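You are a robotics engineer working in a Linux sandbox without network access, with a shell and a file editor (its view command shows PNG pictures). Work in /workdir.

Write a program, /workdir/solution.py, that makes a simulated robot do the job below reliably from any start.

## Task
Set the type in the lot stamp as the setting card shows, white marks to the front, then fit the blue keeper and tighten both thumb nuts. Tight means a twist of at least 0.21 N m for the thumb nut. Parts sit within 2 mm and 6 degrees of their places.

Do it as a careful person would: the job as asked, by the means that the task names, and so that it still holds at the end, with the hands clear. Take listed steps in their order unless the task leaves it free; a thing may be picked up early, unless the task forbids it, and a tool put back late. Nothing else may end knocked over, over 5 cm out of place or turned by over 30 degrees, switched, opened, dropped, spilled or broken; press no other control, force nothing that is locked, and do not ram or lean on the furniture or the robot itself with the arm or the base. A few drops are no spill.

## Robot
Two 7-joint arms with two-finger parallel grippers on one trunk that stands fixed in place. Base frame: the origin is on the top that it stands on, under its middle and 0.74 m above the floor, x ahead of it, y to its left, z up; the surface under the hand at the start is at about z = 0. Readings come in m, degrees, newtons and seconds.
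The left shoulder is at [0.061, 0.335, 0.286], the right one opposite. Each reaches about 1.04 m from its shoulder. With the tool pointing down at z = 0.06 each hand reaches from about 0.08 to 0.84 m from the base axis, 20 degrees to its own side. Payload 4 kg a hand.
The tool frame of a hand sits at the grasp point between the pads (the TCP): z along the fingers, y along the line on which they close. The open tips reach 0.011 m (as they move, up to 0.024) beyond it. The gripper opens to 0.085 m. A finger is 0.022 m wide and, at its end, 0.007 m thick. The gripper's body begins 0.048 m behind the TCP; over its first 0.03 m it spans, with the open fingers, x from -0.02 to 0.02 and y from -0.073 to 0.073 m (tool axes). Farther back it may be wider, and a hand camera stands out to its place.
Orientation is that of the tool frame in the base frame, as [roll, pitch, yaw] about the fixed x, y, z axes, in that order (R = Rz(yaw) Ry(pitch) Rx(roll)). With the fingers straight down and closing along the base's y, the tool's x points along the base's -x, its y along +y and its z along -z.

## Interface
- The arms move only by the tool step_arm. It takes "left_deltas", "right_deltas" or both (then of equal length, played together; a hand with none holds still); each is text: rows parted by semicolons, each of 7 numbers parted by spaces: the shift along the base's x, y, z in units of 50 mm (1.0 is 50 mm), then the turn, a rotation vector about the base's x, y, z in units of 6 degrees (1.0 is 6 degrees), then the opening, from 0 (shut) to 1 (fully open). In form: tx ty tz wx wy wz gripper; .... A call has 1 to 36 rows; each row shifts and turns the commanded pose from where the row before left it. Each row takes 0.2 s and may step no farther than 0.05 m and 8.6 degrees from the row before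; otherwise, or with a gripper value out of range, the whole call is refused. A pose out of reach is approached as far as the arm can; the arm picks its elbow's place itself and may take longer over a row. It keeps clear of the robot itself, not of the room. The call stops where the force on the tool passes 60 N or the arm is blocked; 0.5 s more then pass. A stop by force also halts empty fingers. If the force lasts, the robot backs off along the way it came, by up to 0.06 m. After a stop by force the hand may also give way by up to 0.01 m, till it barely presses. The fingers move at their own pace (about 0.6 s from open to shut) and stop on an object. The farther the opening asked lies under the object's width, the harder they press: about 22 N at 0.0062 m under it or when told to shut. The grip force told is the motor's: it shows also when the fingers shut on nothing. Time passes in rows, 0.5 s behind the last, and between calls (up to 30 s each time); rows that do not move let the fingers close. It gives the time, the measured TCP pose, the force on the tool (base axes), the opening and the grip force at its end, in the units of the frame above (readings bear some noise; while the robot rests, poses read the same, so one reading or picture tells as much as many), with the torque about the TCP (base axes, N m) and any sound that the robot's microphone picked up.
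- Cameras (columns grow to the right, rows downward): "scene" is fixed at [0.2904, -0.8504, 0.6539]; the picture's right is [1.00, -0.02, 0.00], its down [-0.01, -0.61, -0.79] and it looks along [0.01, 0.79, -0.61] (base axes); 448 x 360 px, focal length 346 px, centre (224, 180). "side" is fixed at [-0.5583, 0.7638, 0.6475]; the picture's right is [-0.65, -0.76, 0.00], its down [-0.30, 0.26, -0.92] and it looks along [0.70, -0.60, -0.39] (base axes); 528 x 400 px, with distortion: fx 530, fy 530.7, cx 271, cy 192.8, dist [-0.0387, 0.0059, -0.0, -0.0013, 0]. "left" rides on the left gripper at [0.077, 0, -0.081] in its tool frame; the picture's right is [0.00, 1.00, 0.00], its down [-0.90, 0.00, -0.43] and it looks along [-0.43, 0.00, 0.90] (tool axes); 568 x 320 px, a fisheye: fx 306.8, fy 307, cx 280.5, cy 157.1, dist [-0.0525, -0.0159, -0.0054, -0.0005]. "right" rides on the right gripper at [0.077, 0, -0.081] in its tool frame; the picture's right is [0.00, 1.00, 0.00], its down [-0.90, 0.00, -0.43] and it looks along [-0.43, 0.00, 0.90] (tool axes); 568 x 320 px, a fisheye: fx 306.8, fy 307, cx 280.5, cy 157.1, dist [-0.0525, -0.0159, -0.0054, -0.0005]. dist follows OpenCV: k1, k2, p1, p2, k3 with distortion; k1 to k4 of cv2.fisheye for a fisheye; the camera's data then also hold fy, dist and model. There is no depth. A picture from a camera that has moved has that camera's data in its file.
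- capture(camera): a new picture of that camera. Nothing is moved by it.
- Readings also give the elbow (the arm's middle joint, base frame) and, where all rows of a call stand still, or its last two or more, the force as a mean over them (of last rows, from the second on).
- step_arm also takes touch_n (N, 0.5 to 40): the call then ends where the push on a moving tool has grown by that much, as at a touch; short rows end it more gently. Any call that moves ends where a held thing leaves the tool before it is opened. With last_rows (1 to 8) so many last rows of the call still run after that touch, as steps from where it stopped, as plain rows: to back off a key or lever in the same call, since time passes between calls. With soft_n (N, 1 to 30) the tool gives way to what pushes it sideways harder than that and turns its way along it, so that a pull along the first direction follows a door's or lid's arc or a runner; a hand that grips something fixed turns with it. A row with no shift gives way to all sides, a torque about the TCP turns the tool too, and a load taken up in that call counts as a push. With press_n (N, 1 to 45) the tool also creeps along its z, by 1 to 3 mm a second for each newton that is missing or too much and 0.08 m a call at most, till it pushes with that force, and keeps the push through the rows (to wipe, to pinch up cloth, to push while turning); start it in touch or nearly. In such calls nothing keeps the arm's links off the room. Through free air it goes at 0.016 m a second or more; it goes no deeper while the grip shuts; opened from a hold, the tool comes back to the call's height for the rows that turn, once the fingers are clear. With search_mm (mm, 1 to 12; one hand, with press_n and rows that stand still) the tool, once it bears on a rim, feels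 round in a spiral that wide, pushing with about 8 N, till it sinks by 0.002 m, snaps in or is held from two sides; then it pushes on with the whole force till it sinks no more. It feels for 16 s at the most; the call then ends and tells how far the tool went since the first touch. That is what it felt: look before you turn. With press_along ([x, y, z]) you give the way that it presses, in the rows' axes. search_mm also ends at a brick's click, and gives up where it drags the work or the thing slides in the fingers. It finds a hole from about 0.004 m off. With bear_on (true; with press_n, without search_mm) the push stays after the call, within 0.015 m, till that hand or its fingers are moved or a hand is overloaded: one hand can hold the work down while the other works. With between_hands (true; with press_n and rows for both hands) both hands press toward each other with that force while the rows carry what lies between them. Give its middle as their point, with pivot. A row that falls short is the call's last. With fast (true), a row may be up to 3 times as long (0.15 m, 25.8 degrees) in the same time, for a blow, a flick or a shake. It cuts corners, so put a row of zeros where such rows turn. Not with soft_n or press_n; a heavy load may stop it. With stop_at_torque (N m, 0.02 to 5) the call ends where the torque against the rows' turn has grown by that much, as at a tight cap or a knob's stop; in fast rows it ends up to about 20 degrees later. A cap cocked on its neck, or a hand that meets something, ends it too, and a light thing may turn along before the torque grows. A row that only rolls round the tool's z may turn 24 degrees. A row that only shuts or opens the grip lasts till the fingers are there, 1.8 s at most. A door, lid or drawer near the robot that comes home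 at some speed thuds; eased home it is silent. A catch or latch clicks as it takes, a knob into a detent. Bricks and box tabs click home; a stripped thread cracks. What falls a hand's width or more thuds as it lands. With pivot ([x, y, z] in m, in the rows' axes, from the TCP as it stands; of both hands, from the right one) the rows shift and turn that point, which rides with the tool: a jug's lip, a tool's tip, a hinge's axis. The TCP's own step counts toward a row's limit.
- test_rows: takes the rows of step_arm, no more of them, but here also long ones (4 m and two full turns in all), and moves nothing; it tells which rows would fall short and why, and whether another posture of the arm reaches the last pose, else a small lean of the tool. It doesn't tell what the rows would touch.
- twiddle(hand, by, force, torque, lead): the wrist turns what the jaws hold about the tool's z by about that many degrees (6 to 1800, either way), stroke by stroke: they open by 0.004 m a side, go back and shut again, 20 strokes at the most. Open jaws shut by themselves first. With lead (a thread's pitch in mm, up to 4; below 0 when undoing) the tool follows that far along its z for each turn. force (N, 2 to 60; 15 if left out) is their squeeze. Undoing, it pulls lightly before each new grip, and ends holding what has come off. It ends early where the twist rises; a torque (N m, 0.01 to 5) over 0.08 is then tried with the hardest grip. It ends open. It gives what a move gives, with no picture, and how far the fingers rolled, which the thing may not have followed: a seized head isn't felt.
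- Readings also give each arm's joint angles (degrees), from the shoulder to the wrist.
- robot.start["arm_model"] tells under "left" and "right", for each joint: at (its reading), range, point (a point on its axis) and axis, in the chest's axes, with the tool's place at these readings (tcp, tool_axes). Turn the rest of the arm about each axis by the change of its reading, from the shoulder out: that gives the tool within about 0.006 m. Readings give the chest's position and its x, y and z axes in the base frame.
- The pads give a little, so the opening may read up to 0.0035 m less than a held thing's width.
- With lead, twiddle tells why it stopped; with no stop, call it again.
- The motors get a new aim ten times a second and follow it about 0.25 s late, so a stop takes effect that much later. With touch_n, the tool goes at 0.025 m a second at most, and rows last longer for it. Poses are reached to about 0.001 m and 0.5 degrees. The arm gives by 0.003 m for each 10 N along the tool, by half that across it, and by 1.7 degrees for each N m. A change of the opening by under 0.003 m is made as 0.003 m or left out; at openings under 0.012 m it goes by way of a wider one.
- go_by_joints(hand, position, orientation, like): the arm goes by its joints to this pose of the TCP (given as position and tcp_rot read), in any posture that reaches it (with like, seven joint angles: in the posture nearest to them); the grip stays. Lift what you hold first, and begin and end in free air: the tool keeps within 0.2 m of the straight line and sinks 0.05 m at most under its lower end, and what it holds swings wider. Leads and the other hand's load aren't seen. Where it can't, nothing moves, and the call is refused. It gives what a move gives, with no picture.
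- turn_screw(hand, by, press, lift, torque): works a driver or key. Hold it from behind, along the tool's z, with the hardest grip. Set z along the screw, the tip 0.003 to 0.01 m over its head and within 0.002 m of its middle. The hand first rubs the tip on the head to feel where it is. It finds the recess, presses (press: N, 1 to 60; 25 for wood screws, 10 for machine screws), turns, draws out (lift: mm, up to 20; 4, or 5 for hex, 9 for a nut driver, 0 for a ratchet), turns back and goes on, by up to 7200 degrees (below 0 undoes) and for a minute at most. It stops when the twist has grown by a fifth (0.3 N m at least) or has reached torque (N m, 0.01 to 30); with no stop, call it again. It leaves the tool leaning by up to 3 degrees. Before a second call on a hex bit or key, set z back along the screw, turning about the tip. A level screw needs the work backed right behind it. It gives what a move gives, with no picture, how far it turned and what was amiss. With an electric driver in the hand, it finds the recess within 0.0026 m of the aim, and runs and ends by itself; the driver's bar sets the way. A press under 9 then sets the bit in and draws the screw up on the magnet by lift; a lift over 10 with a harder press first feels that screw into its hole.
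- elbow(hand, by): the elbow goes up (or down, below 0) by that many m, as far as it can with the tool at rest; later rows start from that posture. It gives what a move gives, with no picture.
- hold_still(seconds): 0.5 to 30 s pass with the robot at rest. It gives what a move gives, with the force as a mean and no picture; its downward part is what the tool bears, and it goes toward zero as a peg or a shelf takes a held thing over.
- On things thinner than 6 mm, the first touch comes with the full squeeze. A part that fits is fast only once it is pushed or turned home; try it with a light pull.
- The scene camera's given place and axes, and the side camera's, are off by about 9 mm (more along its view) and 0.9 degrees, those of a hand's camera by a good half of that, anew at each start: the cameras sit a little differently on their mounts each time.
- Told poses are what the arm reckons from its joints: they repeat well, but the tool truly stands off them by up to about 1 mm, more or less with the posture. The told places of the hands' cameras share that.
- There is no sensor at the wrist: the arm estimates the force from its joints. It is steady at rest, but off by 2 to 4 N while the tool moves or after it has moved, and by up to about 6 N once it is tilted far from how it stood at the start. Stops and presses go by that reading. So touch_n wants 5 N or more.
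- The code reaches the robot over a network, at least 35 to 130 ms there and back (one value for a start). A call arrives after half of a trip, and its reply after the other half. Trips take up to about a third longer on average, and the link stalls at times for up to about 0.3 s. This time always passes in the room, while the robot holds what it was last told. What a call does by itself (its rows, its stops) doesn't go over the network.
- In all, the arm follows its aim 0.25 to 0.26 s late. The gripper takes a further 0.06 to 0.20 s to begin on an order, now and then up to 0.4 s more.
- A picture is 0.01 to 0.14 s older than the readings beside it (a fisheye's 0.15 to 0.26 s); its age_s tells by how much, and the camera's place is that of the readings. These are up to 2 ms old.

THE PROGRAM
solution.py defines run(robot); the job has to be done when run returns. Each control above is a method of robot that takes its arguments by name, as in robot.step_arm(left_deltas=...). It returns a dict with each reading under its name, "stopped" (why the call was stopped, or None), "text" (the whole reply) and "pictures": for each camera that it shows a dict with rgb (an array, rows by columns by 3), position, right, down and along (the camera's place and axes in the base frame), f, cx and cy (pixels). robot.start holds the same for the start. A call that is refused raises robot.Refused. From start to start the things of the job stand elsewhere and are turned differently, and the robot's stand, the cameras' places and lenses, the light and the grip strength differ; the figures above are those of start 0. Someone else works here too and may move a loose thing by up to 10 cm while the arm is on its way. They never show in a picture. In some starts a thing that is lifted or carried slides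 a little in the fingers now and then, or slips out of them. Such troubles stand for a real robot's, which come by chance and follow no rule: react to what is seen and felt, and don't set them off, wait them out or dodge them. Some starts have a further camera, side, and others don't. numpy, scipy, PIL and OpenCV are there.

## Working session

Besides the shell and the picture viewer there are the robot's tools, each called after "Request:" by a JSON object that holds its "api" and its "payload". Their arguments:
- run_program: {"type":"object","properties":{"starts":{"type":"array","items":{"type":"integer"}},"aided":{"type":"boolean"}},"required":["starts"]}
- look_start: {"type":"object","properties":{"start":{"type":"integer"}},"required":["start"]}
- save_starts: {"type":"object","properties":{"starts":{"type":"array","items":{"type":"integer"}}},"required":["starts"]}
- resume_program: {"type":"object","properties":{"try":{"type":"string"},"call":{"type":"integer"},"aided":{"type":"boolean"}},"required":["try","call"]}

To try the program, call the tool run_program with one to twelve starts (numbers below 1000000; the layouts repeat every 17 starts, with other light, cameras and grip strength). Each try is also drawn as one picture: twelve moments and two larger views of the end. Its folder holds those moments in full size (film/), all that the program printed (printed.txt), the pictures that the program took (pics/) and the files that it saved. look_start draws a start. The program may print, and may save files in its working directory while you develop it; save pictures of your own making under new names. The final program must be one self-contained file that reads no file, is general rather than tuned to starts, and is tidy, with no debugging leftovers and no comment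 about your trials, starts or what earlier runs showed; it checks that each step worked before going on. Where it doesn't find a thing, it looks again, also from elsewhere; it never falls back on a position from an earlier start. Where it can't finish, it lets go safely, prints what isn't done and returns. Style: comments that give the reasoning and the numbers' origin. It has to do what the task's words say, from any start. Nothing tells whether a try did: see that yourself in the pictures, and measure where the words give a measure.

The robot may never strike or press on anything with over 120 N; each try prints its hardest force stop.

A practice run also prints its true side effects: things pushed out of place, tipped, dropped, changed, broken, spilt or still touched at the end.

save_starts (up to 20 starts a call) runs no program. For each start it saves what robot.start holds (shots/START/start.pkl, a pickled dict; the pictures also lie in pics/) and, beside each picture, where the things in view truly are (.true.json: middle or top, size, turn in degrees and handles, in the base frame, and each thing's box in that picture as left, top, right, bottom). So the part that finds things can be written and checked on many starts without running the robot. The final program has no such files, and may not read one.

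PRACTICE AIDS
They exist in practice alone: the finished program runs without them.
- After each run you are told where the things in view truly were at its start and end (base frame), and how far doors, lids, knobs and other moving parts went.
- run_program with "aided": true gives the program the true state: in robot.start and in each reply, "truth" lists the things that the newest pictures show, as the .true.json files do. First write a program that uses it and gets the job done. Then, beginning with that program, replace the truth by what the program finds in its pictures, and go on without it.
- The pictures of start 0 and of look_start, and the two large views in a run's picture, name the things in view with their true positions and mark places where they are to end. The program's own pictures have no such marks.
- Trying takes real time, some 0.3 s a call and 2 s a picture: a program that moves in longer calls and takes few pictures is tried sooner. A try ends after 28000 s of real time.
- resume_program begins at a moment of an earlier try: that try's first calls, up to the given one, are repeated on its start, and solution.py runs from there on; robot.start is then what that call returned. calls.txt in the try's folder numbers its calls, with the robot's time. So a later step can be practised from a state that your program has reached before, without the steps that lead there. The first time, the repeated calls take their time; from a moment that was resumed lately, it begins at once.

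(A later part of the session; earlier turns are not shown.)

```bash
cd /workdir; cat src/40_room.py src/50_survey.py
```

```text
# --------------------------------------------------------------------------
# What is known of the bench
# --------------------------------------------------------------------------

class Room:
    def __init__(self, robot):
        self.robot, self.readings = robot, dict(robot.start)
        self.walls = []         # tall things that the arm's links must miss too
        self.things = []        # the parts on the bench
        self.chase = None
        self.fitted = {}        # the parts that are in the stamp, with their frames in its frame
        self.overview = []      # pictures from high up
        self.worker = None      # the arm that moved last
        self.arms = [Arm(self, "left"), Arm(self, "right")]
        # As the hand cameras show it: a plate on a pedestal, a mast that leans back from
        # that, and the columns that the arms stand on.
        self.trunk = Thing(Shape(
            [((-0.12, -0.03, 0.088), (0.075, 0.03, 0.109)),
             ((-0.3, -0.025, 0.1), (0.03, 0.025, 0.8))],
            [(0, 0, 0.049, 0, 0.09)] + [(*arm.foot[:2], 0.052, 0, 0.29) for arm in self.arms]),
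            np.eye(4))

    def ask(self, control, **arguments):
        """Call the robot and keep its newest readings."""
        try:
            reply = getattr(self.robot, control)(**arguments)
        except self.robot.Refused as refusal:
            raise Trouble(f"{control} was refused: {refusal}") from None
        self.readings.update(reply)
        return reply

    @property
    def hands(self):
        """The arms that can be used, the one at work first."""
        arms = [arm for arm in self.arms if arm.calibrated] or self.arms
        return sorted(arms, key=lambda arm: arm is not self.worker)

    def forget(self, part):
        self.things = [thing for thing in self.things if thing is not part]

    def note(self, part, frame):
        """The part is at rest there."""
        self.forget(part)
        part.frame = frame
        self.things.append(part)

    def chase_looks(self, frame):
        """The chase's outline, its finer edges and what hides them, if it is at frame.
        Once the row is full its pockets mislead, and once the keeper is on, that is what shows."""
        inside = [Thing(part.shape, frame @ local) for part, local in self.fitted.items()
                  if part.shape is not KEEPER]
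        if len(self.fitted) > len(POCKETS):
            return COVERED_CHASE, COVERED_CHASE, inside
        return CHASE_OUTLINE, CHASE if len(inside) < len(POCKETS) else FULL_CHASE, inside

    def move_chase(self, frame):
        """The chase stands loose, and what is fitted goes with it."""
        self.chase.frame = frame
        for part, local in self.fitted.items():
            part.frame = frame @ local

    @property
    def obstacles(self):
        return [self.trunk, *self.walls, *self.things]

    def around(self, part):
        """The things that are near enough to hide some of a part."""
        return [thing for thing in self.obstacles
                if thing is not part and thing.distance(part.middle) < 0.15]

    def clearance(self, points, ignore=()):
        """The least distance of the points from the bench and what stands on it."""
        points = points.reshape(-1, 3)
        # The bench is level and flat, so a millimetre and a half over it is as good as five.
        lowest = points[:, 2].min()
        least = lowest + 0.0036 if lowest > 0.0014 else 0.0
        least = min(least, self.trunk.distance(points).min() - 0.012)
        for wall in self.walls:
            least = min(least, wall.distance(points).min() - 0.003)
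        low = points[points[:, 2] < STUD_TOP + 0.04]
        for thing in self.things:
            near = low[norm(low[:, :2] - thing.middle[:2], axis=1) < thing.shape.radius + 0.04]
            if len(near) and thing not in ignore:
                least = min(least, thing.distance(near).min())
        return least


# --------------------------------------------------------------------------
# Looking round
# --------------------------------------------------------------------------

FRONT, LEFT, RIGHT, BACK = -90, 180, 0, 90      # sides of the chase, as yaws in its frame
# From 0.44 m a picture takes in about 1 m along the bench and 0.4 m across it. The first
# four of these points (chase's frame) cover the bench; the rest see behind things.
STATIONS = [(0, 0.12), (-0.25, -0.08), (0, -0.2), (0.3, -0.08),
            (0.35, 0.12), (-0.35, 0.12), (0.4, -0.25), (-0.4, -0.25)]
WALL = 0.33     # the bench's back wall is 0.36 m behind the chase's middle


def observe(room, point, distance, sides=(FRONT, RIGHT, LEFT, BACK), tilts=(20, 5), arms=None):
    """A picture of a point from that far off, with the camera on the first of these sides
    of the hand that an arm can manage; None if none can."""
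    for arm in arms or room.hands:
        for side, tilt in itertools.product(sides, tilts):
            attitude = turn(Z, heading(room.chase.frame) + side) @ DOWN @ turn(Y, tilt)
            # Aim 6 degrees off the picture's middle, away from the fingers.
            camera = attitude @ arm.mount @ turn(X, 6)
            tool = shift(*(point - camera[:3, 3] - distance * camera[:3, 2])) @ attitude
            if (tool[2, 3] < LOW - 0.02 or arm.clearance([tool], FULL_OPENING) < CROSSING_GAP
                    or arm.posture([tool]) is None):
                continue
            try:
                arm.grip = arm.grip if arm.load else FULL_OPENING
                arm.travel(tool)
            except Trouble:
                continue
            return arm.look()
    return None


def look_down(room, point, sides=(FRONT, RIGHT, LEFT, BACK)):
    view = observe(room, point * (1, 1, 0), 0.44, sides)
    room.overview += [view] if view else []


def search(room, what, finder, stations=STATIONS[4:] + STATIONS):
    """What finder makes of the overview; while that is nothing, add to the overview."""
    for index, station in enumerate([*stations, None]):
        found = finder(room.overview) if room.overview else None
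        if found:
            return found
        if station is not None:
            sides = (FRONT, RIGHT, LEFT, BACK) if index < 4 else (RIGHT, LEFT, BACK, FRONT)
            look_down(room, carry(room.chase.frame, (*station, 0)), sides)
    raise Trouble(f"cannot find {what}")


def find_chase(room):
    """Till the chase is found nothing is known of the room, so the hands look from over
    their own places: raised, then tilted and turned about the wrist."""
    for arm in room.arms:
        arm.go([at_height(arm.tool, max(HIGH, arm.tool[2, 3]))], stride=0.04, strict=False)
    views = {arm: [] for arm in room.arms}
    for step in (np.eye(4), turn(Y, 25), turn(Y, -25) @ turn(Z, 60), turn(Z, -120)):
        for arm in room.arms:
            arm.go([arm.tool @ shift(z=-0.31) @ step @ shift(z=0.31)], stride=0.04, strict=False)
            views[arm].append(arm.look())
            # The whole chase gives a contrast over 0.8, parts of the card up to 0.6.
            for contrast, frame in find_bars(views[arm], GREY, (0.280, 0.056), CHASE_TOP)[:1]:
                if contrast > 0.75:
                    # Its front is the side that faces the robot.
                    frame = frame @ turn(Z, 180 * (frame[:3, 1] @ frame[:3, 3] < 0))
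                    room.chase = Thing(CHASE, frame, "chase")
                    room.things.append(room.chase)
                    return
    raise Trouble("cannot find the chase")


def card_guesses(room, views):
    """Where the views show the strip of paper along the card's lower edge, mat in front of it."""
    yaws = [heading(room.chase.frame) + change for change in range(-30, 31, 2)]
    bars = find_bars(views, GREY, (0.420, 0.024), 0.006, yaws, open_back=True)
    return [fit(CARD, frame @ shift(y=-0.012) @ CARD_STANCE, views,
                loose(0.01, 0.01, 0.01, 1, 1, 1), (6, 4, 2))[0]
            for contrast, frame in bars[:1] if contrast > 0.78]


def chase_guesses(room, views):
    """Where the chase was thought to be and, if the views show its top, where that is."""
    if len(room.fitted) > len(POCKETS):
        bars = find_bars(views, BLUE, (0.276, KEEPER_WIDTH), KEEPER_TOP)
    else:
        bars = find_bars(views, GREY, (0.280, 0.056), CHASE_TOP)
    frames = [frame for contrast, frame in bars[:1] if contrast > 0.6 - 0.3 * bool(room.fitted)]
    return [room.chase.frame] + [aligned(frame, room.chase.frame) for frame in frames]


def aligned(frame, other):
    """The frame of a thing that looks the same from both ends, turned the way of another."""
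    return frame @ turn(Z, 180 * (frame[:3, 0] @ other[:3, 0] < 0))


def calibrate_camera(room, arm):
    """From views of the empty chase. An arm whose camera cannot be made to fit is not used."""
    views = [view for view in room.overview if view.arm is arm]
    for near in (0.22, 0.25):
        # Only views from far apart tell a turn of the camera from a turn of the chase.
        for side, x, distance in ((LEFT, 0, near + 0.04), (FRONT, -0.1, near), (FRONT, 0.1, near),
                                  (RIGHT, 0, near)):
            point = carry(room.chase.frame, (x, 0, CHASE_TOP))
            looks = (observe(room, point, distance + more, (side,), (0, 15), [arm])
                     for more in (0, 0.08))
            views += itertools.islice(filter(None, looks), 1)
        if len(views) < 3:
            continue
        frame, support = calibrate(arm, chase_guesses(room, views)[-1], views)
        if support > 0.75:
            room.move_chase(frame)
            arm.calibrated, arm.mount_doubt = True, 0.0012
            return
        arm.mount_error = np.eye(4)


def read_card(room, card):
    """The sign for each pocket, from the card's row "from the front"; None for a spacer."""
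    for distance, tilts in ((0.30, (-15, 0)), (0.36, (0, 15)), (0.42, (-10, 15)), (0.33, (0, 15))):
        middle = carry(card.frame, (0, FRONT_ROW + 0.04, 0))
        view = observe(room, middle, distance, (FRONT,), tilts)
        if view is None:
            continue
        # The signs' strokes can pass for the cells' edges, so the fit starts all along a cell.
        fits = [fit(CARD, guess @ shift(x), [view], loose(0.01, 0.01, 0.01, 2, 2, 2),
                    (8, 5, 3, 1.5)) for guess in [card.frame, *card_guesses(room, [view])]
                for x in (0, -0.007, 0.007, -0.014, 0.014)]
        frame, support = max(fits, key=lambda result: result[1])
        if support > 0.8:
            card.frame = frame
            ends = [(x, FRONT_ROW + y, 0) for x in CELLS for y in (-0.018, 0.018)]
            if view.sees(carry(frame, ends)).all():
                return [card_glyph(view, frame @ shift(x, FRONT_ROW)) for x in CELLS]
    raise Trouble("cannot read the setting card")


def find_holders(room):
    """Add the wooden holders that the overview shows and that are not yet known."""
    holders = []
    for contrast, frame in find_bars(room.overview, WOOD, (0.206, 0.040), HOLDER_TOP):
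        known = any(thing.shape is HOLDER and apart(thing.frame, frame) < 0.05
                    for thing in room.things)
        # A holder with its type gives over 0.65, a wooden bench's edge about 0.4.
        if contrast > 0.55 and not known:
            frame, _ = fit(HOLDER, aligned(frame, room.chase.frame), room.overview,
                           loose(0.005, 0.005, yaw=2), (4, 2, 1.5))
            holders.append(Thing(HOLDER, frame, "holder"))
    room.things += holders
    return holders


def confirm(room, part, view, reaches=(6, 4, 2.5, 1.5), spread=loose(0.003, 0.003, yaw=4),
            least=0.4):
    """Fit a resting part anew, in a view from close by; tells whether it is still there.
    Half the edges of type are black on black, so little support will do for it."""
    others = room.around(part)
    frame, support = fit(part.shape, part.frame, [view], spread, reaches, others,
                         pose(part.middle))
    if support < max(least, 0.65 * (part.shape is KEEPER)):
        return False
    if likeness(part, frame, [view], others) < 0.5:
        return False
    # The upright outline fits a nut either way up, but only an upturned one shows its collar:
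    # that outline then has a support of over 0.8, and otherwise of 0.55 at most.
    if part.shape is NUT and lean(frame) < 10:
        if fit(NUT, frame @ UPTURNED, [view], spread, reaches, others, pose(part.middle))[1] > 0.7:
            return False
    part.frame = frame
    return True


def look_at_front(room, frame):
    """A picture of the mark of a piece of type at frame, as square on as an arm can manage;
    None if none can. Close to the trunk there is room only for a look from aside."""
    side = heading(inverse(room.chase.frame) @ frame) + FRONT
    looks = (observe(room, carry(frame, TYPE.middle), distance, side + swing * np.r_[0, 1, -1],
                     (tilt,)) for distance, swing, tilt in
             ((0.19, 40, -25), (0.25, 40, -35), (0.25, 55, -35), (0.2, 40, -10), (0.2, 20, 0)))
    return next(filter(None, looks), None)


def find_front(room, piece, views):
    """Turn the frame of a standing piece of type the way that its white mark shows. While the
    views show neither its front nor its back, more are added."""
    for way in (0, 180, None):
        evidence = marking(piece.frame, views, room.around(piece))
        piece.tumbled = abs(evidence) < 0.05
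        if not piece.tumbled:
            piece.frame = piece.frame @ turn(Z, 180 * (evidence < 0))
            return
        if way is not None:
            view = look_at_front(room, piece.frame @ turn(Z, way))
            views += [view] if view and confirm(room, piece, view) else []


def type_in(room, holder):
    """The pieces that stand in a holder, each with the pictures that show it."""
    point = carry(holder.frame, (0, 0, 0.035))
    # A slanting view from the front shows the marks, a steep one the faces.
    looks = [observe(room, point, 0.19, (FRONT,), (-25, -12)),
             observe(room, point, 0.21, (FRONT, RIGHT, LEFT), (12, 0))]
    views = list(filter(None, looks)) or list(room.overview)
    holder.frame, _ = fit(HOLDER, holder.frame, views, loose(0.003, 0.003, yaw=1), (6, 4, 2, 1.5))
    images, pieces = [appearance(view, TYPE, ()) for view in views], []
    for x in HOLDER_SEATS:
        frame = holder.frame @ shift(x, 0, HOLDER_FLOOR)
        # A full seat gives over 0.4, an empty one under -0.9.
        if np.mean([view.paint(carry(frame, TYPE.core), image)
                    for view, image in zip(views, images)]) > -0.25:
            frame, _ = fit(TYPE, frame, views, loose(0.0007, 0.0007, yaw=1), (2.5, 1.5, 1.5),
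                           [holder])
            pieces.append(Thing(TYPE, frame, "piece of type"))
    room.things += pieces
    for piece in pieces:
        find_front(room, piece, views)
        # 1 and J differ by a stroke of their marks, which smears if seen at under 22 degrees.
        if max(faces(view, piece.frame @ MARK) for view in views) < 0.37:
            views += filter(None, [look_at_front(room, piece.frame)])
    return [(piece, views) for piece in pieces]


def find_type(room, glyphs):
    """The piece of type for each of the signs: the best pairing over all the pieces."""
    pieces = []

    def finder(_):
        for holder in find_holders(room):
            pieces.extend(type_in(room, holder))
        if len(pieces) < len(glyphs):
            return None
        # The right mark scores about 0.95, a similar one 0.8: an unseen one may be the right one.
        scores = np.array([[max(resemblance(glyph, piece.frame @ turn(Z, way), views, 0.95)
                                for way in (0, 180)[:1 + piece.tumbled])
                            for piece, views in pieces] for glyph in glyphs])
        signs, chosen = linear_sum_assignment(scores, maximize=True)
        # The right piece scores over 0.8; a low score means that a holder is yet to be found.
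        if scores[signs, chosen].min() < 0.7:
            return None
        for sign, index in zip(signs, chosen):
            pieces[index][0].glyph = glyphs[sign]
        return [pieces[index][0] for index in chosen]

    return search(room, "all the type that the card asks for", finder)


def find_keeper(room):
    def finder(views):
        # Its slot shows the mat, so the whole keeper gives a contrast of only 0.67.
        for contrast, frame in find_bars(views, BLUE, (0.276, KEEPER_WIDTH), KEEPER_THICK)[:1]:
            frame, support = fit(KEEPER, frame, views, loose(0.005, 0.005, yaw=3), (4, 2, 1.5))
            if contrast > 0.5 and support > 0.5:
                return [frame]
        return None

    return search(room, "the keeper", finder)[0]


def sightings(room, views, shape):
    """Places where the views show what may be a part of this shape that is not yet known,
    as (how clearly, pose), the clearest first."""
    if shape is KEEPER:
        return [(contrast, shift(z=0.03) @ frame)
                for contrast, frame in find_bars(views, BLUE, (0.276, KEEPER_WIDTH), 0.02)]
    points = lattice((0, 0), 0.7, 0.005, (0.012, 0.035, 0.06))
    points = carry(room.chase.frame, points[(points[:, 1] < WALL) & (points[:, 1] > -0.45)])
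    images = [short_things(view, np.maximum(appearance(view, shape, room.things), 0)) for view in views]
    strength, found = blobs(views, images, points, [room.trunk, *room.walls]), []
    # A part gives 0.2 to 0.5; shadows, pockets and wood give up to 0.2.
    while strength.max() > 0.1:
        peak = points[strength.argmax()]
        found.append((strength.max(), pose(peak)))
        strength[norm(points[:, :2] - peak[:2], axis=1) < 0.03] = 0
    return found


def study(room, shapes, place):
    """The part at a place, from close pictures of two or more sides; None if there is none."""
    point, size = place[:3, 3], shapes[0].radius
    known = [thing for thing in room.obstacles if thing.distance(point) < 0.13 + size]
    views, part, cover, support = [], None, 0, 0
    for arm, distance, side in itertools.product(room.hands, (0.2, 0.3),
                                                 (RIGHT, FRONT, LEFT, BACK)):
        view = observe(room, point, distance + size, (side,), (0, 15, -15, 35), [arm])
        if view is None or not view.sees(point[None], [room.trunk, *room.walls]).all():
            continue
        views.append(view)
        if len(views) > 1:
            part, cover, support = recognise(shapes, place, views, known)
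            if cover < 0.15 or len(views) == 4:
                break
            # Two views do for a part that is plainly flat on the bench.
            plain = abs(part.shape.span(part.frame)[0]) < 0.0005 and lean(part.frame) % 90 < 0.5
            if support > 0.72 and (plain or len(views) == 3):
                break
    # The product is over 0.3 for a real part; pockets and shadows make it 0.2 at most.
    return part if support > 0.55 and cover * support > 0.25 else None


def find_brass(room, spacers, nuts):
    """Add the brass parts that lie about, till there are so many spacers and nuts."""
    tried = []

    def finder(views):
        while True:
            brass = [thing for thing in room.things if thing.shape in (SPACER, NUT)]
            kinds = [thing.shape for thing in brass]
            if kinds.count(SPACER) >= spacers and kinds.count(NUT) >= nuts:
                return brass
            places = [place for strength, place in sightings(room, views, NUT) if strength > 0.15
                      and all(apart(place, other) > 0.01 for other in tried)]
            if not places:
                return None
            tried.append(places[0])
            part = study(room, (SPACER, NUT), places[0])
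            if part:
                part.name = "thumb nut" if part.shape is NUT else "spacer"
                room.things.append(part)

    return search(room, "the spacers and the thumb nuts", finder)


def survey(room):
    """Find everything. Gives the parts in the order of their fitting: the row, keeper, nuts."""
    find_chase(room)
    chase = room.chase.frame
    wall = Thing(Shape([((-2, WALL, 0), (2, 1, 2))]), chase, "wall")
    # Till the card is found, keep above its 0.27 m wherever it may stand.
    room.walls = [wall, Thing(Shape([((-0.45, 0.08, 0), (0.45, WALL, 0.28))]), chase)]
    main = room.worker = min(room.arms, key=lambda arm: norm(arm.foot - carry(chase, 0.05 * X)))
    for station in STATIONS[:4]:
        look_down(room, carry(chase, (*station, 0)))
    card = Thing(CARD, search(room, "the setting card", functools.partial(card_guesses, room))[0])
    room.walls = [wall, card]

    for arm in sorted(room.arms, key=lambda arm: arm is main):
        calibrate_camera(room, arm)
    if not any(arm.calibrated for arm in room.arms):
        raise Trouble("the cameras' pictures do not fit the chase")
    glyphs = read_card(room, card)
    keeper = Thing(KEEPER, find_keeper(room), "keeper")
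    room.things.append(keeper)
    pieces = find_type(room, [glyph for glyph in glyphs if glyph is not None])
    brass = find_brass(room, len(glyphs) - len(pieces), len(STUDS))
    spacers, nuts = ([part for part in brass if part.shape is shape] for shape in (SPACER, NUT))
    row = [(spacers if glyph is None else pieces).pop(0) for glyph in glyphs]
    return [*row, keeper, *nuts[:len(STUDS)]]
```

```bash
cd /workdir; cat src/70_job.py
```

```text
# --------------------------------------------------------------------------
# Keeping track of the parts
# --------------------------------------------------------------------------

def close_look(room, part, frame):
    """A picture of the place where a part would be at frame; None if there is no taking one."""
    sides = (FRONT, BACK) if part.shape is KEEPER else (RIGHT, FRONT, LEFT, BACK)
    return observe(room, carry(frame, part.shape.middle), 0.2, sides, (0, 15, -15))


def is_at(room, part, frame, view, within, **limits):
    """Whether a view shows the part within so much of a frame; if so, that is noted."""
    last, part.frame = part.frame, frame
    if view and confirm(room, part, view, **limits) and apart(part.frame, frame) < within:
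        room.note(part, part.frame)
        return True
    part.frame = last
    return False


def fit_chase(room, frame, view, others=()):
    """The chase's frame by a view, and its support."""
    _, shape, inside = room.chase_looks(frame)
    # Its edges lie close together, so several short searches are safer than a long one.
    fits = [fit(shape, levelled(frame) @ shift(x, y), [view], loose(0.003, 0.003, yaw=1.5),
                (3, 2, 1.5), [*others, *inside])
            for x, y in itertools.product((0, -0.002, 0.002), repeat=2)]
    return max(fits, key=lambda result: result[1])


def locate_chase(room):
    """From a close picture that has both its ends, which is given back; None if it does not
    show. A look from higher up comes in between if the chase has gone far."""
    strays = [thing for thing in room.things if thing.shape in COLOURS and thing not in room.fitted]
    for distance in (0.24, 0.44, 0.27):
        point = carry(room.chase.frame, (0, 0, CHASE_TOP))
        view = observe(room, point, distance, (FRONT, BACK), (-15, 0, 15))
        if view is None:
            continue
        outline, guesses = room.chase_looks(room.chase.frame)[0], chase_guesses(room, [view])
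        guesses += [fit(outline, frame, [view], loose(0.01, 0.01, yaw=3), (10, 6))[0]
                    for frame in guesses]
        frame, support = max((fit_chase(room, guess, view, strays) for guess in guesses),
                             key=lambda result: result[1])
        if support > 0.5:
            room.move_chase(frame)
            if distance < 0.3:
                return view
    return None


def relocate(room, part):
    """Find a part that has been moved or dropped, searching outward from where it last was."""
    room.forget(part)
    room.overview, last, tried = [], pose(part.middle), []
    shapes = (SPACER, NUT) if part.shape in (SPACER, NUT) else (part.shape,)

    def finder(views):
        # Two pictures are needed to tell how high a thing lies. On top of its like, a part does
        # not show from above, so the last place is a lead in any case.
        leads = [*sightings(room, views, part.shape), (0.15, last)] if len(views) > 1 else []
        leads = [(strength - 0.25 * apart(place, last), place) for strength, place in leads
                 if all(apart(place, other) > 0.012 for other in tried)]
        # A new picture costs less than a close look at a faint lead.
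        for _, place in sorted(leads, key=lambda lead: -lead[0])[:2]:
            tried.append(place)
            found = study(room, shapes, place)
            if found and found.shape is part.shape:
                return found
        return None

    x, y, _ = carry(inverse(room.chase.frame), part.middle)
    stations = [(x - 0.05, y - 0.03), (x + 0.05, y + 0.03)]
    stations += sorted(STATIONS, key=lambda station: np.hypot(station[0] - x, station[1] - y))
    room.note(part, search(room, f"the {part.name} again", finder, stations).frame)
    part.tumbled, part.set_aside = part.shape is TYPE, False


# --------------------------------------------------------------------------
# Taking and setting parts
# --------------------------------------------------------------------------

TOUCH = 6.0     # N; the force reading drifts by up to 4 N on the move
HOME = 10.0     # N with which a part is pushed to the end of its way
STUCK = 15.0    # N: a pull that no loose part needs
LEAD = 0.00125  # of the studs' M8 thread
# N m: a nut that has come down; the 0.21 asked for and a margin; what a strong grip can give.
SNUG, PROOF, FIRM = 0.15, 0.24, 0.35

# A part's final frame in the chase's, and the heights at which its underside meets the rim
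# of its seat and at which it comes to rest there; a nut has its thread still to go from that.
Seat = collections.namedtuple("Seat", "name frame rim rest")
SEATS = ([Seat(f"pocket {number}", shift(x, 0, POCKET_FLOOR), CHASE_TOP, POCKET_FLOOR)
          for number, x in enumerate(POCKETS, 1)]
         + [Seat("the keeper", shift(z=BOSS_TOP), STUD_TOP, BOSS_TOP)]
         + [Seat(f"the {side} thumb nut", shift(x, 0, KEEPER_TOP), STUD_TOP, 0.062)
            for side, x in zip(("left", "right"), STUDS)])


def reach_round(move):
    """Bring the open jaws down round the part."""
    arm, part, (grasp, width) = move.arm, move.part, move.grasp
    arm.grip = width + SLACK
    # A change of posture takes the hand high up, which is no place to risk a slip.
    crossings = arm.crossings(overhead(move.pick), overhead(move.place))
    arm.travel(overhead(move.pick), [move.pick], [[*way, move.place] for way in crossings])
    if not confirm(arm.room, part, arm.look()):
        arm.dead_ends.append(move.pick)
        raise Trouble(f"the {part.name} is not in its place")
    pick = part.frame @ grasp
    tips = carry(pick, [(x, 0, tip_reach(width)) for x in (-PAD_HALF, PAD_HALF)])
    arm.go([drawn_back(pick, part.shape.span(part.frame)[1] - tips[:, 2].min() + 0.006)])
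    if arm.feel([pick], TOUCH, 0.003):
        arm.dead_ends.append(pick)
        raise Trouble(f"the fingers met something at the {part.name}")
    # Seen between the fingers, the part's place is free of the arm's own error.
    view = arm.look()
    confirm(arm.room, part, view, (3, 2, 1.5))
    part.face = face_of(view, part.frame)


def lift(move):
    """Grip the part that is between the jaws, and lift it clear."""
    arm, part, (grasp, width) = move.arm, move.part, move.grasp
    offset, spin = difference(inverse(grasp), inverse(arm.tool) @ part.frame)
    arm.set_grip(0.0)
    # The pads' give makes the opening read up to 3.5 mm short.
    if not -0.0035 < arm.opening - width < 0.0018:
        arm.dead_ends.append(move.pick)
        raise Trouble(f"the fingers did not close on the {part.name}")
    # The jaws centre the part and square it to themselves; the rest stays as it was.
    arm.load, arm.hold = part, advance(inverse(grasp), offset * (1, 0, 1), spin * (0, 1, 0))
    arm.load_width, arm.load_origin = arm.opening, part.frame
    arm.room.forget(part)
    if arm.feel([drawn_back(arm.aim, 0.015)], STUCK, 0.004):
        raise Trouble(f"the {part.name} does not come free")
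    check_grip(arm)
    arm.go([overhead(arm.aim)], stride=0.015)
    check_grip(arm)


def check_grip(arm):
    # The nut's knurl alone makes a difference of 1.2 mm.
    if abs(arm.opening - arm.load_width) > 0.0015:
        raise Trouble(f"the {arm.load.name} has slipped")


def sight_load(arm, view):
    """Measure where the held part sits in the fingers."""
    room, part = arm.room, arm.load
    check_grip(arm)
    expected, others = view.tool @ arm.hold, [room.chase, *room.fitted]
    if part.shape is TYPE:
        # Between dark pads and over its own shadow, its edges are too faint to go by.
        frame, score = follow_face(part.face, expected, view)
    else:
        pads = view.tool @ shift(z=tip_reach(arm.opening) - 0.005)
        frame, support = fit(part.shape, expected, [view], loose(0.001, 0.0005, 0, 0, 0.5, 0.5),
                             (3, 2, 1.5), others, pads)
        # As with type, what looks like a marked shift along the pads may be a slide downward.
        if apart(frame, expected) > 0.001 or support < 0.6:
            slid, merit = max((fit(part.shape, shift(z=-slide) @ expected, [view],
                                   loose(0.0001, 0.0005, 0.002, 0, 1, 0.5), (3, 2, 1.5), others,
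                                   pads) for slide in np.arange(0, 0.011, 0.002)),
                              key=lambda result: result[1])
            if merit > support - 0.05 and slid[2, 3] < expected[2, 3] - 0.001:
                frame = slid
        score = likeness(part, frame, [view], others)
    if score < 0.5 or lean(frame) > 6:
        raise Trouble(f"the {part.name} has shifted in the fingers")
    arm.hold = inverse(view.tool) @ frame


def sight_seat(arm, view, seat):
    """Measure the chase in the picture that shows the held part too: that takes out the arm's
    own error. Under the keeper too little of it shows, and a nut has only its stud to go by."""
    room, part = arm.room, arm.load
    if part.shape is NUT:
        offset = find_stud(view, room.chase.frame @ levelled(seat.frame))
        frame = None if offset is None else pose(offset) @ room.chase.frame
    elif part.shape is KEEPER:
        frame = room.chase.frame
    else:
        held = Thing(part.shape, view.tool @ arm.hold)
        frame, support = fit_chase(room, room.chase.frame, view, [held])
        frame = frame if support > 0.4 else None
    if frame is None:
        raise Trouble("the chase is not in its place")
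    room.move_chase(frame)


def wiggle(arm, radius):
    """Press lightly while going out to a small circle, twice round it and back in."""
    count = np.arange(25)
    size = np.minimum(1, np.minimum(count / 8, (24 - count) / 3))
    angle = count * np.pi / 4
    # The hand also turns to and fro, by what moves the keeper's holes half that far.
    path = np.column_stack([np.cos(angle), np.sin(angle), np.zeros((25, 3)),
                            np.sin(0.6 * angle) / (2 * STUDS[1])]) * radius * size[:, None]
    arm.play([*np.diff(path, axis=0), *np.zeros((4, 6))], press_n=8, press_along=[0, 0, -1])


def insert(move, seat):
    """Bring the held part down into its seat."""
    arm, part, room = move.arm, move.part, move.arm.room
    final = inverse(room.chase.frame) @ move.goal

    def target(level):
        return room.chase.frame @ at_height(final, level) @ inverse(arm.hold)

    def is_in():
        check_grip(arm)
        return (arm.tool @ arm.hold)[2, 3] - room.chase.frame[2, 3] < (seat.rim + seat.rest) / 2

    arm.travel(overhead(move.place), [move.place])
    view = arm.look()
    sight_load(arm, view)
    sight_seat(arm, view, seat)
    for radius in (0.0014, 0.0028):
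        arm.go([target(seat.rim + 0.004)], stride=0.01)
        view = arm.look()
        sight_load(arm, view)
        if part.shape is not NUT:    # which now hides its stud
            sight_seat(arm, view, seat)
        arm.feel([target(seat.rim + 0.002), target(seat.rest - 0.005)], HOME)
        if is_in():
            return
        wiggle(arm, radius)
        if is_in():
            arm.feel([shift(z=-0.012) @ arm.tool], HOME)
            return
    raise Trouble(f"the {part.name} does not go into its place")


def let_go(arm, frame):
    arm.room.note(arm.load, frame)
    arm.load = None


def release(arm, frame):
    """Open the jaws and draw them up off the part, which should then rest at frame."""
    let_go(arm, frame)
    arm.set_grip(min(arm.load_width + SLACK + 0.002, FULL_OPENING))
    arm.go([drawn_back(arm.aim, 0.03)], stride=0.008)


def put_down(arm, goal):
    """Put the held part on the bench. It may hang lower in the fingers than is known, by up
    to the 25 mm that the pads cover, so it is carried that much higher and lowered by feel."""
    place = goal @ inverse(arm.hold)
    arm.go([drawn_back(arm.aim, max(LOW + 0.025 - arm.aim[2, 3], 0))], stride=0.015)
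    arm.travel(drawn_back(overhead(place), 0.025), [place])
    arm.go([drawn_back(place, 0.025)], stride=0.015)
    arm.feel([drawn_back(place, -0.004)], TOUCH)
    release(arm, goal)


def sight_nut(room, nut, view):
    """Find how far down its stud a nut is; tells whether it is on the stud at all. One view
    cannot tell height from a shift, but turning the nut has centred the jaws on it."""
    others = room.around(nut)
    frame, support = max((fit(NUT, levelled(view.tool, z), [view], loose(0.0005, 0.0005, 0.003),
                              (3, 2, 1.5), others) for z in KEEPER_TOP + np.arange(-2, 6) * 0.002),
                         key=lambda result: result[1])
    if support < 0.5 or likeness(nut, frame, [view], others) < 0.5:
        return False
    nut.frame = at_height(nut.frame, max(frame[2, 3], room.chase.frame[2, 3] + KEEPER_TOP))
    return True


def twist(arm, nut, degrees, torque):
    """Turn the nut that is between the jaws; tells whether it resisted with that torque."""
    stopped = arm.call("twiddle", by=degrees, lead=1000 * LEAD, torque=torque)["stopped"]
    arm.grip = arm.opening
    if stopped and "torque" not in stopped:
        raise Trouble(f"the nut could not be turned: {stopped}")
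    if not sight_nut(arm.room, nut, arm.look()):
        raise Trouble("the nut is not on its stud")
    # The hand follows the lead even if the pads slip, so it is brought back to the nut's height.
    grip_level = (nut.frame @ setting_grasps(NUT)[0].tool)[2, 3]
    arm.go([pointing_down(at_height(arm.aim, grip_level)[:3, 3], arm.aim)], stride=0.003)
    return bool(stopped)


def tighten(arm, nut):
    """Run the nut that is between the jaws down its stud, and make it tight."""
    def to_go():
        return nut.frame[2, 3] - arm.room.chase.frame[2, 3] - KEEPER_TOP

    # A call has time for about 900 degrees.
    if not any(twist(arm, nut, np.clip(360 * to_go() / LEAD, 0, 660) + 240, SNUG)
               for _ in range(8)):
        raise Trouble("the nut does not come down")
    if to_go() > 0.0025:
        raise Trouble("the nut binds before it is down")
    # The torque's reading chatters, so it must stop the turn twice. A weak grip slips on the
    # knurl before that, yet each stroke adds a little; then a lesser torque is the proof.
    firm = 0
    for _ in range(6):
        firm += twist(arm, nut, 60, FIRM)
        if firm == 2:
            break
    if not firm and not any(twist(arm, nut, 60, PROOF) for _ in range(3)):
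        raise Trouble("the nut does not get tight")
    arm.go([drawn_back(arm.aim, 0.03)], stride=0.008)


def free_hand(arm):
    """Put down whatever the hand still holds, and get clear of the bench."""
    room, part = arm.room, arm.load
    if part is not None:
        part.frame = arm.tool @ arm.hold
        # Jaws that have lost their hold take a moment to shut.
        arm.load = None
        arm.set_grip(0.0)
        arm.load = part if arm.opening > 0.006 else None
    if arm.load is None:
        if arm.grip == 0:
            arm.set_grip(min(arm.opening + SLACK, FULL_OPENING))
    elif norm((part.frame - arm.load_origin)[:3, 3]) < 0.02:
        # It has barely left its place, and goes back there.
        arm.feel([drawn_back(arm.aim, -0.02)], TOUCH)
        release(arm, arm.load_origin)
    else:
        arm.go([overhead(arm.aim, 0)], stride=0.01, strict=False)
        part.frame = arm.tool @ arm.hold
        grasp = Grasp(inverse(arm.hold), arm.opening)
        # An upright part is stood on the bench; any other gets back the attitude that it had.
        stance = on_bench(part.shape, np.eye(4) if lean(part.frame) < 10 else arm.load_origin)
        move = cheapest([Move(arm, part, grasp, spot @ stance, rank / 20)
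                         for rank, spot in enumerate(free_spots(room, part))])
        if move is None:
            raise Trouble(f"there is no place to put the {part.name} down")
        put_down(arm, move.goal)
    arm.go([overhead(arm.aim, 0)], stride=0.01, strict=False)


# --------------------------------------------------------------------------
# The job
# --------------------------------------------------------------------------

def next_move(room, part, seat):
    """The best move towards its seat for a part, and whether it leads straight there."""
    goal, ready = room.chase.frame @ seat.frame, lean(part.frame) < 10 and not part.tumbled
    direct = direct_move(room, part, goal) if ready else None
    move = direct or detour(room, part, goal)
    if move is None:
        # Ways that have failed get another chance.
        for arm in room.arms:
            arm.dead_ends = []
        raise Trouble(f"there is no way to take the {part.name}")
    return move, direct is not None


def advance_part(room, part, seat):
    """Make one move with a part; tells whether it is then fitted."""
    if part.shape is KEEPER:
        locate_chase(room)
    if part.tumbled and lean(part.frame) < 10:
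        views = []
        find_front(room, part, views)
        if views and resemblance(part.glyph, part.frame, views) < 0.5:
            relocate(room, part)
    move, direct = next_move(room, part, seat)
    arm, on_stud = move.arm, direct and part.shape is NUT and apart(part.frame, move.goal) < 0.006
    reach_round(move)
    if on_stud:
        tighten(arm, part)
        return True
    lift(move)
    if not direct:
        put_down(arm, move.goal)
        part.set_aside = True
        return False
    insert(move, seat)
    if part.shape is NUT:
        let_go(arm, room.chase.frame @ at_height(seat.frame, seat.rest))
        tighten(arm, part)
        return True
    release(arm, room.chase.frame @ seat.frame)
    if not confirm(room, part, arm.look(), (3, 2, 1.5), loose(0.0005, 0.0005, yaw=0.5)):
        raise Trouble(f"the {part.name} is not in its seat")
    return True


def is_seated(room, part, seat):
    """Whether a new picture shows the part in its seat, or a nut anywhere on its thread."""
    view = close_look(room, part, room.chase.frame @ seat.frame)
    if view is None:
        return False
    # From one posture of the arm to another, things seem to shift by up to 3 mm. So the chase
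    # is measured in the same picture, unless the keeper may be hiding it.
    if part.shape is KEEPER:
        return is_at(room, part, room.chase.frame @ seat.frame, view, 0.005)
    frame, support = fit_chase(room, room.chase.frame, view,
                               [Thing(part.shape, room.chase.frame @ seat.frame)])
    room.move_chase(frame if support > 0.4 else room.chase.frame)
    heights, rise = ((0.002, 0.006), 0.004) if part.shape is NUT else ((0,), 0)
    return any(is_at(room, part, shift(z=z) @ room.chase.frame @ seat.frame, view, 0.002,
                     spread=loose(0.0007, 0.0007, rise, yaw=1)) for z in heights)


def recover(room, part, seat, origin):
    """After a failure: free the hand and find the part; tells whether it is then fitted."""
    for _ in range(2):
        # A part that has slipped once may well fall while it is being put down.
        try:
            free_hand(room.worker)
            break
        except Trouble as trouble:
            print(f"While freeing the hand: {trouble}.")
    else:
        raise Trouble("the hand cannot be freed")
    locate_chase(room)
    if apart(part.frame, room.chase.frame @ seat.frame) < 0.03 and is_seated(room, part, seat):
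        return part.shape is not NUT    # which has still to be tightened
    # A part that stood upright may still do so; any other pose is better found afresh.
    last = part.frame if part in room.things else origin
    if (apart(part.frame, last) > 0.03 or lean(last) > 10
            or not is_at(room, part, last, close_look(room, part, last), 0.01, least=0.65)):
        relocate(room, part)
    return False


def install(room, part, seat):
    """Get a part into its seat, by way of the bench if it needs a new grasp."""
    for arm in room.arms:
        arm.dead_ends = []
    # A part that falls over takes three moves to set, and may fall again in any of them.
    for _ in range(30):
        origin = part.frame
        try:
            fitted = advance_part(room, part, seat)
        except Trouble as trouble:
            print(f"Trying again for {seat.name}: {trouble}.")
            fitted = recover(room, part, seat, origin)
        if fitted:
            room.fitted[part] = seat.frame
            room.move_chase(room.chase.frame)
            return
    raise Trouble(f"the {part.name} could not be fitted")


def check_row(room):
    """Every piece must show its sign, and its white mark must be to the front."""
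    def is_right(part):
        return likeness(part, part.frame, views, [room.chase]) > 0.4 and (
            part.shape is SPACER or marking(part.frame, views, [room.chase]) > 0)

    views = [locate_chase(room)]
    if views[0] is None:
        raise Trouble("cannot find the chase again")
    for part, seat in zip(room.fitted, SEATS):
        if not is_right(part):
            views += filter(None, [look_at_front(room, part.frame)])
            if not is_right(part):
                raise Trouble(f"{seat.name} does not show what the card asks for")


def run(robot):
    room = Room(robot)
    try:
        for part, seat in zip(survey(room), SEATS):
            if part.shape is KEEPER:
                check_row(room)
            install(room, part, seat)
        print("The stamp is set, the keeper is on and both nuts are tight.")
    except Trouble as trouble:
        left = ", ".join(seat.name for seat in SEATS[len(room.fitted):])
        print(f"Stopped, because {trouble}. Not done: {left}.")
    for arm in room.arms:
        try:
            free_hand(arm)
            arm.go([at_height(arm.aim, max(arm.aim[2, 3], 0.18))], strict=False)
        except Trouble as trouble:
            print(f"The {arm.name} hand is not clear: {trouble}.")
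```

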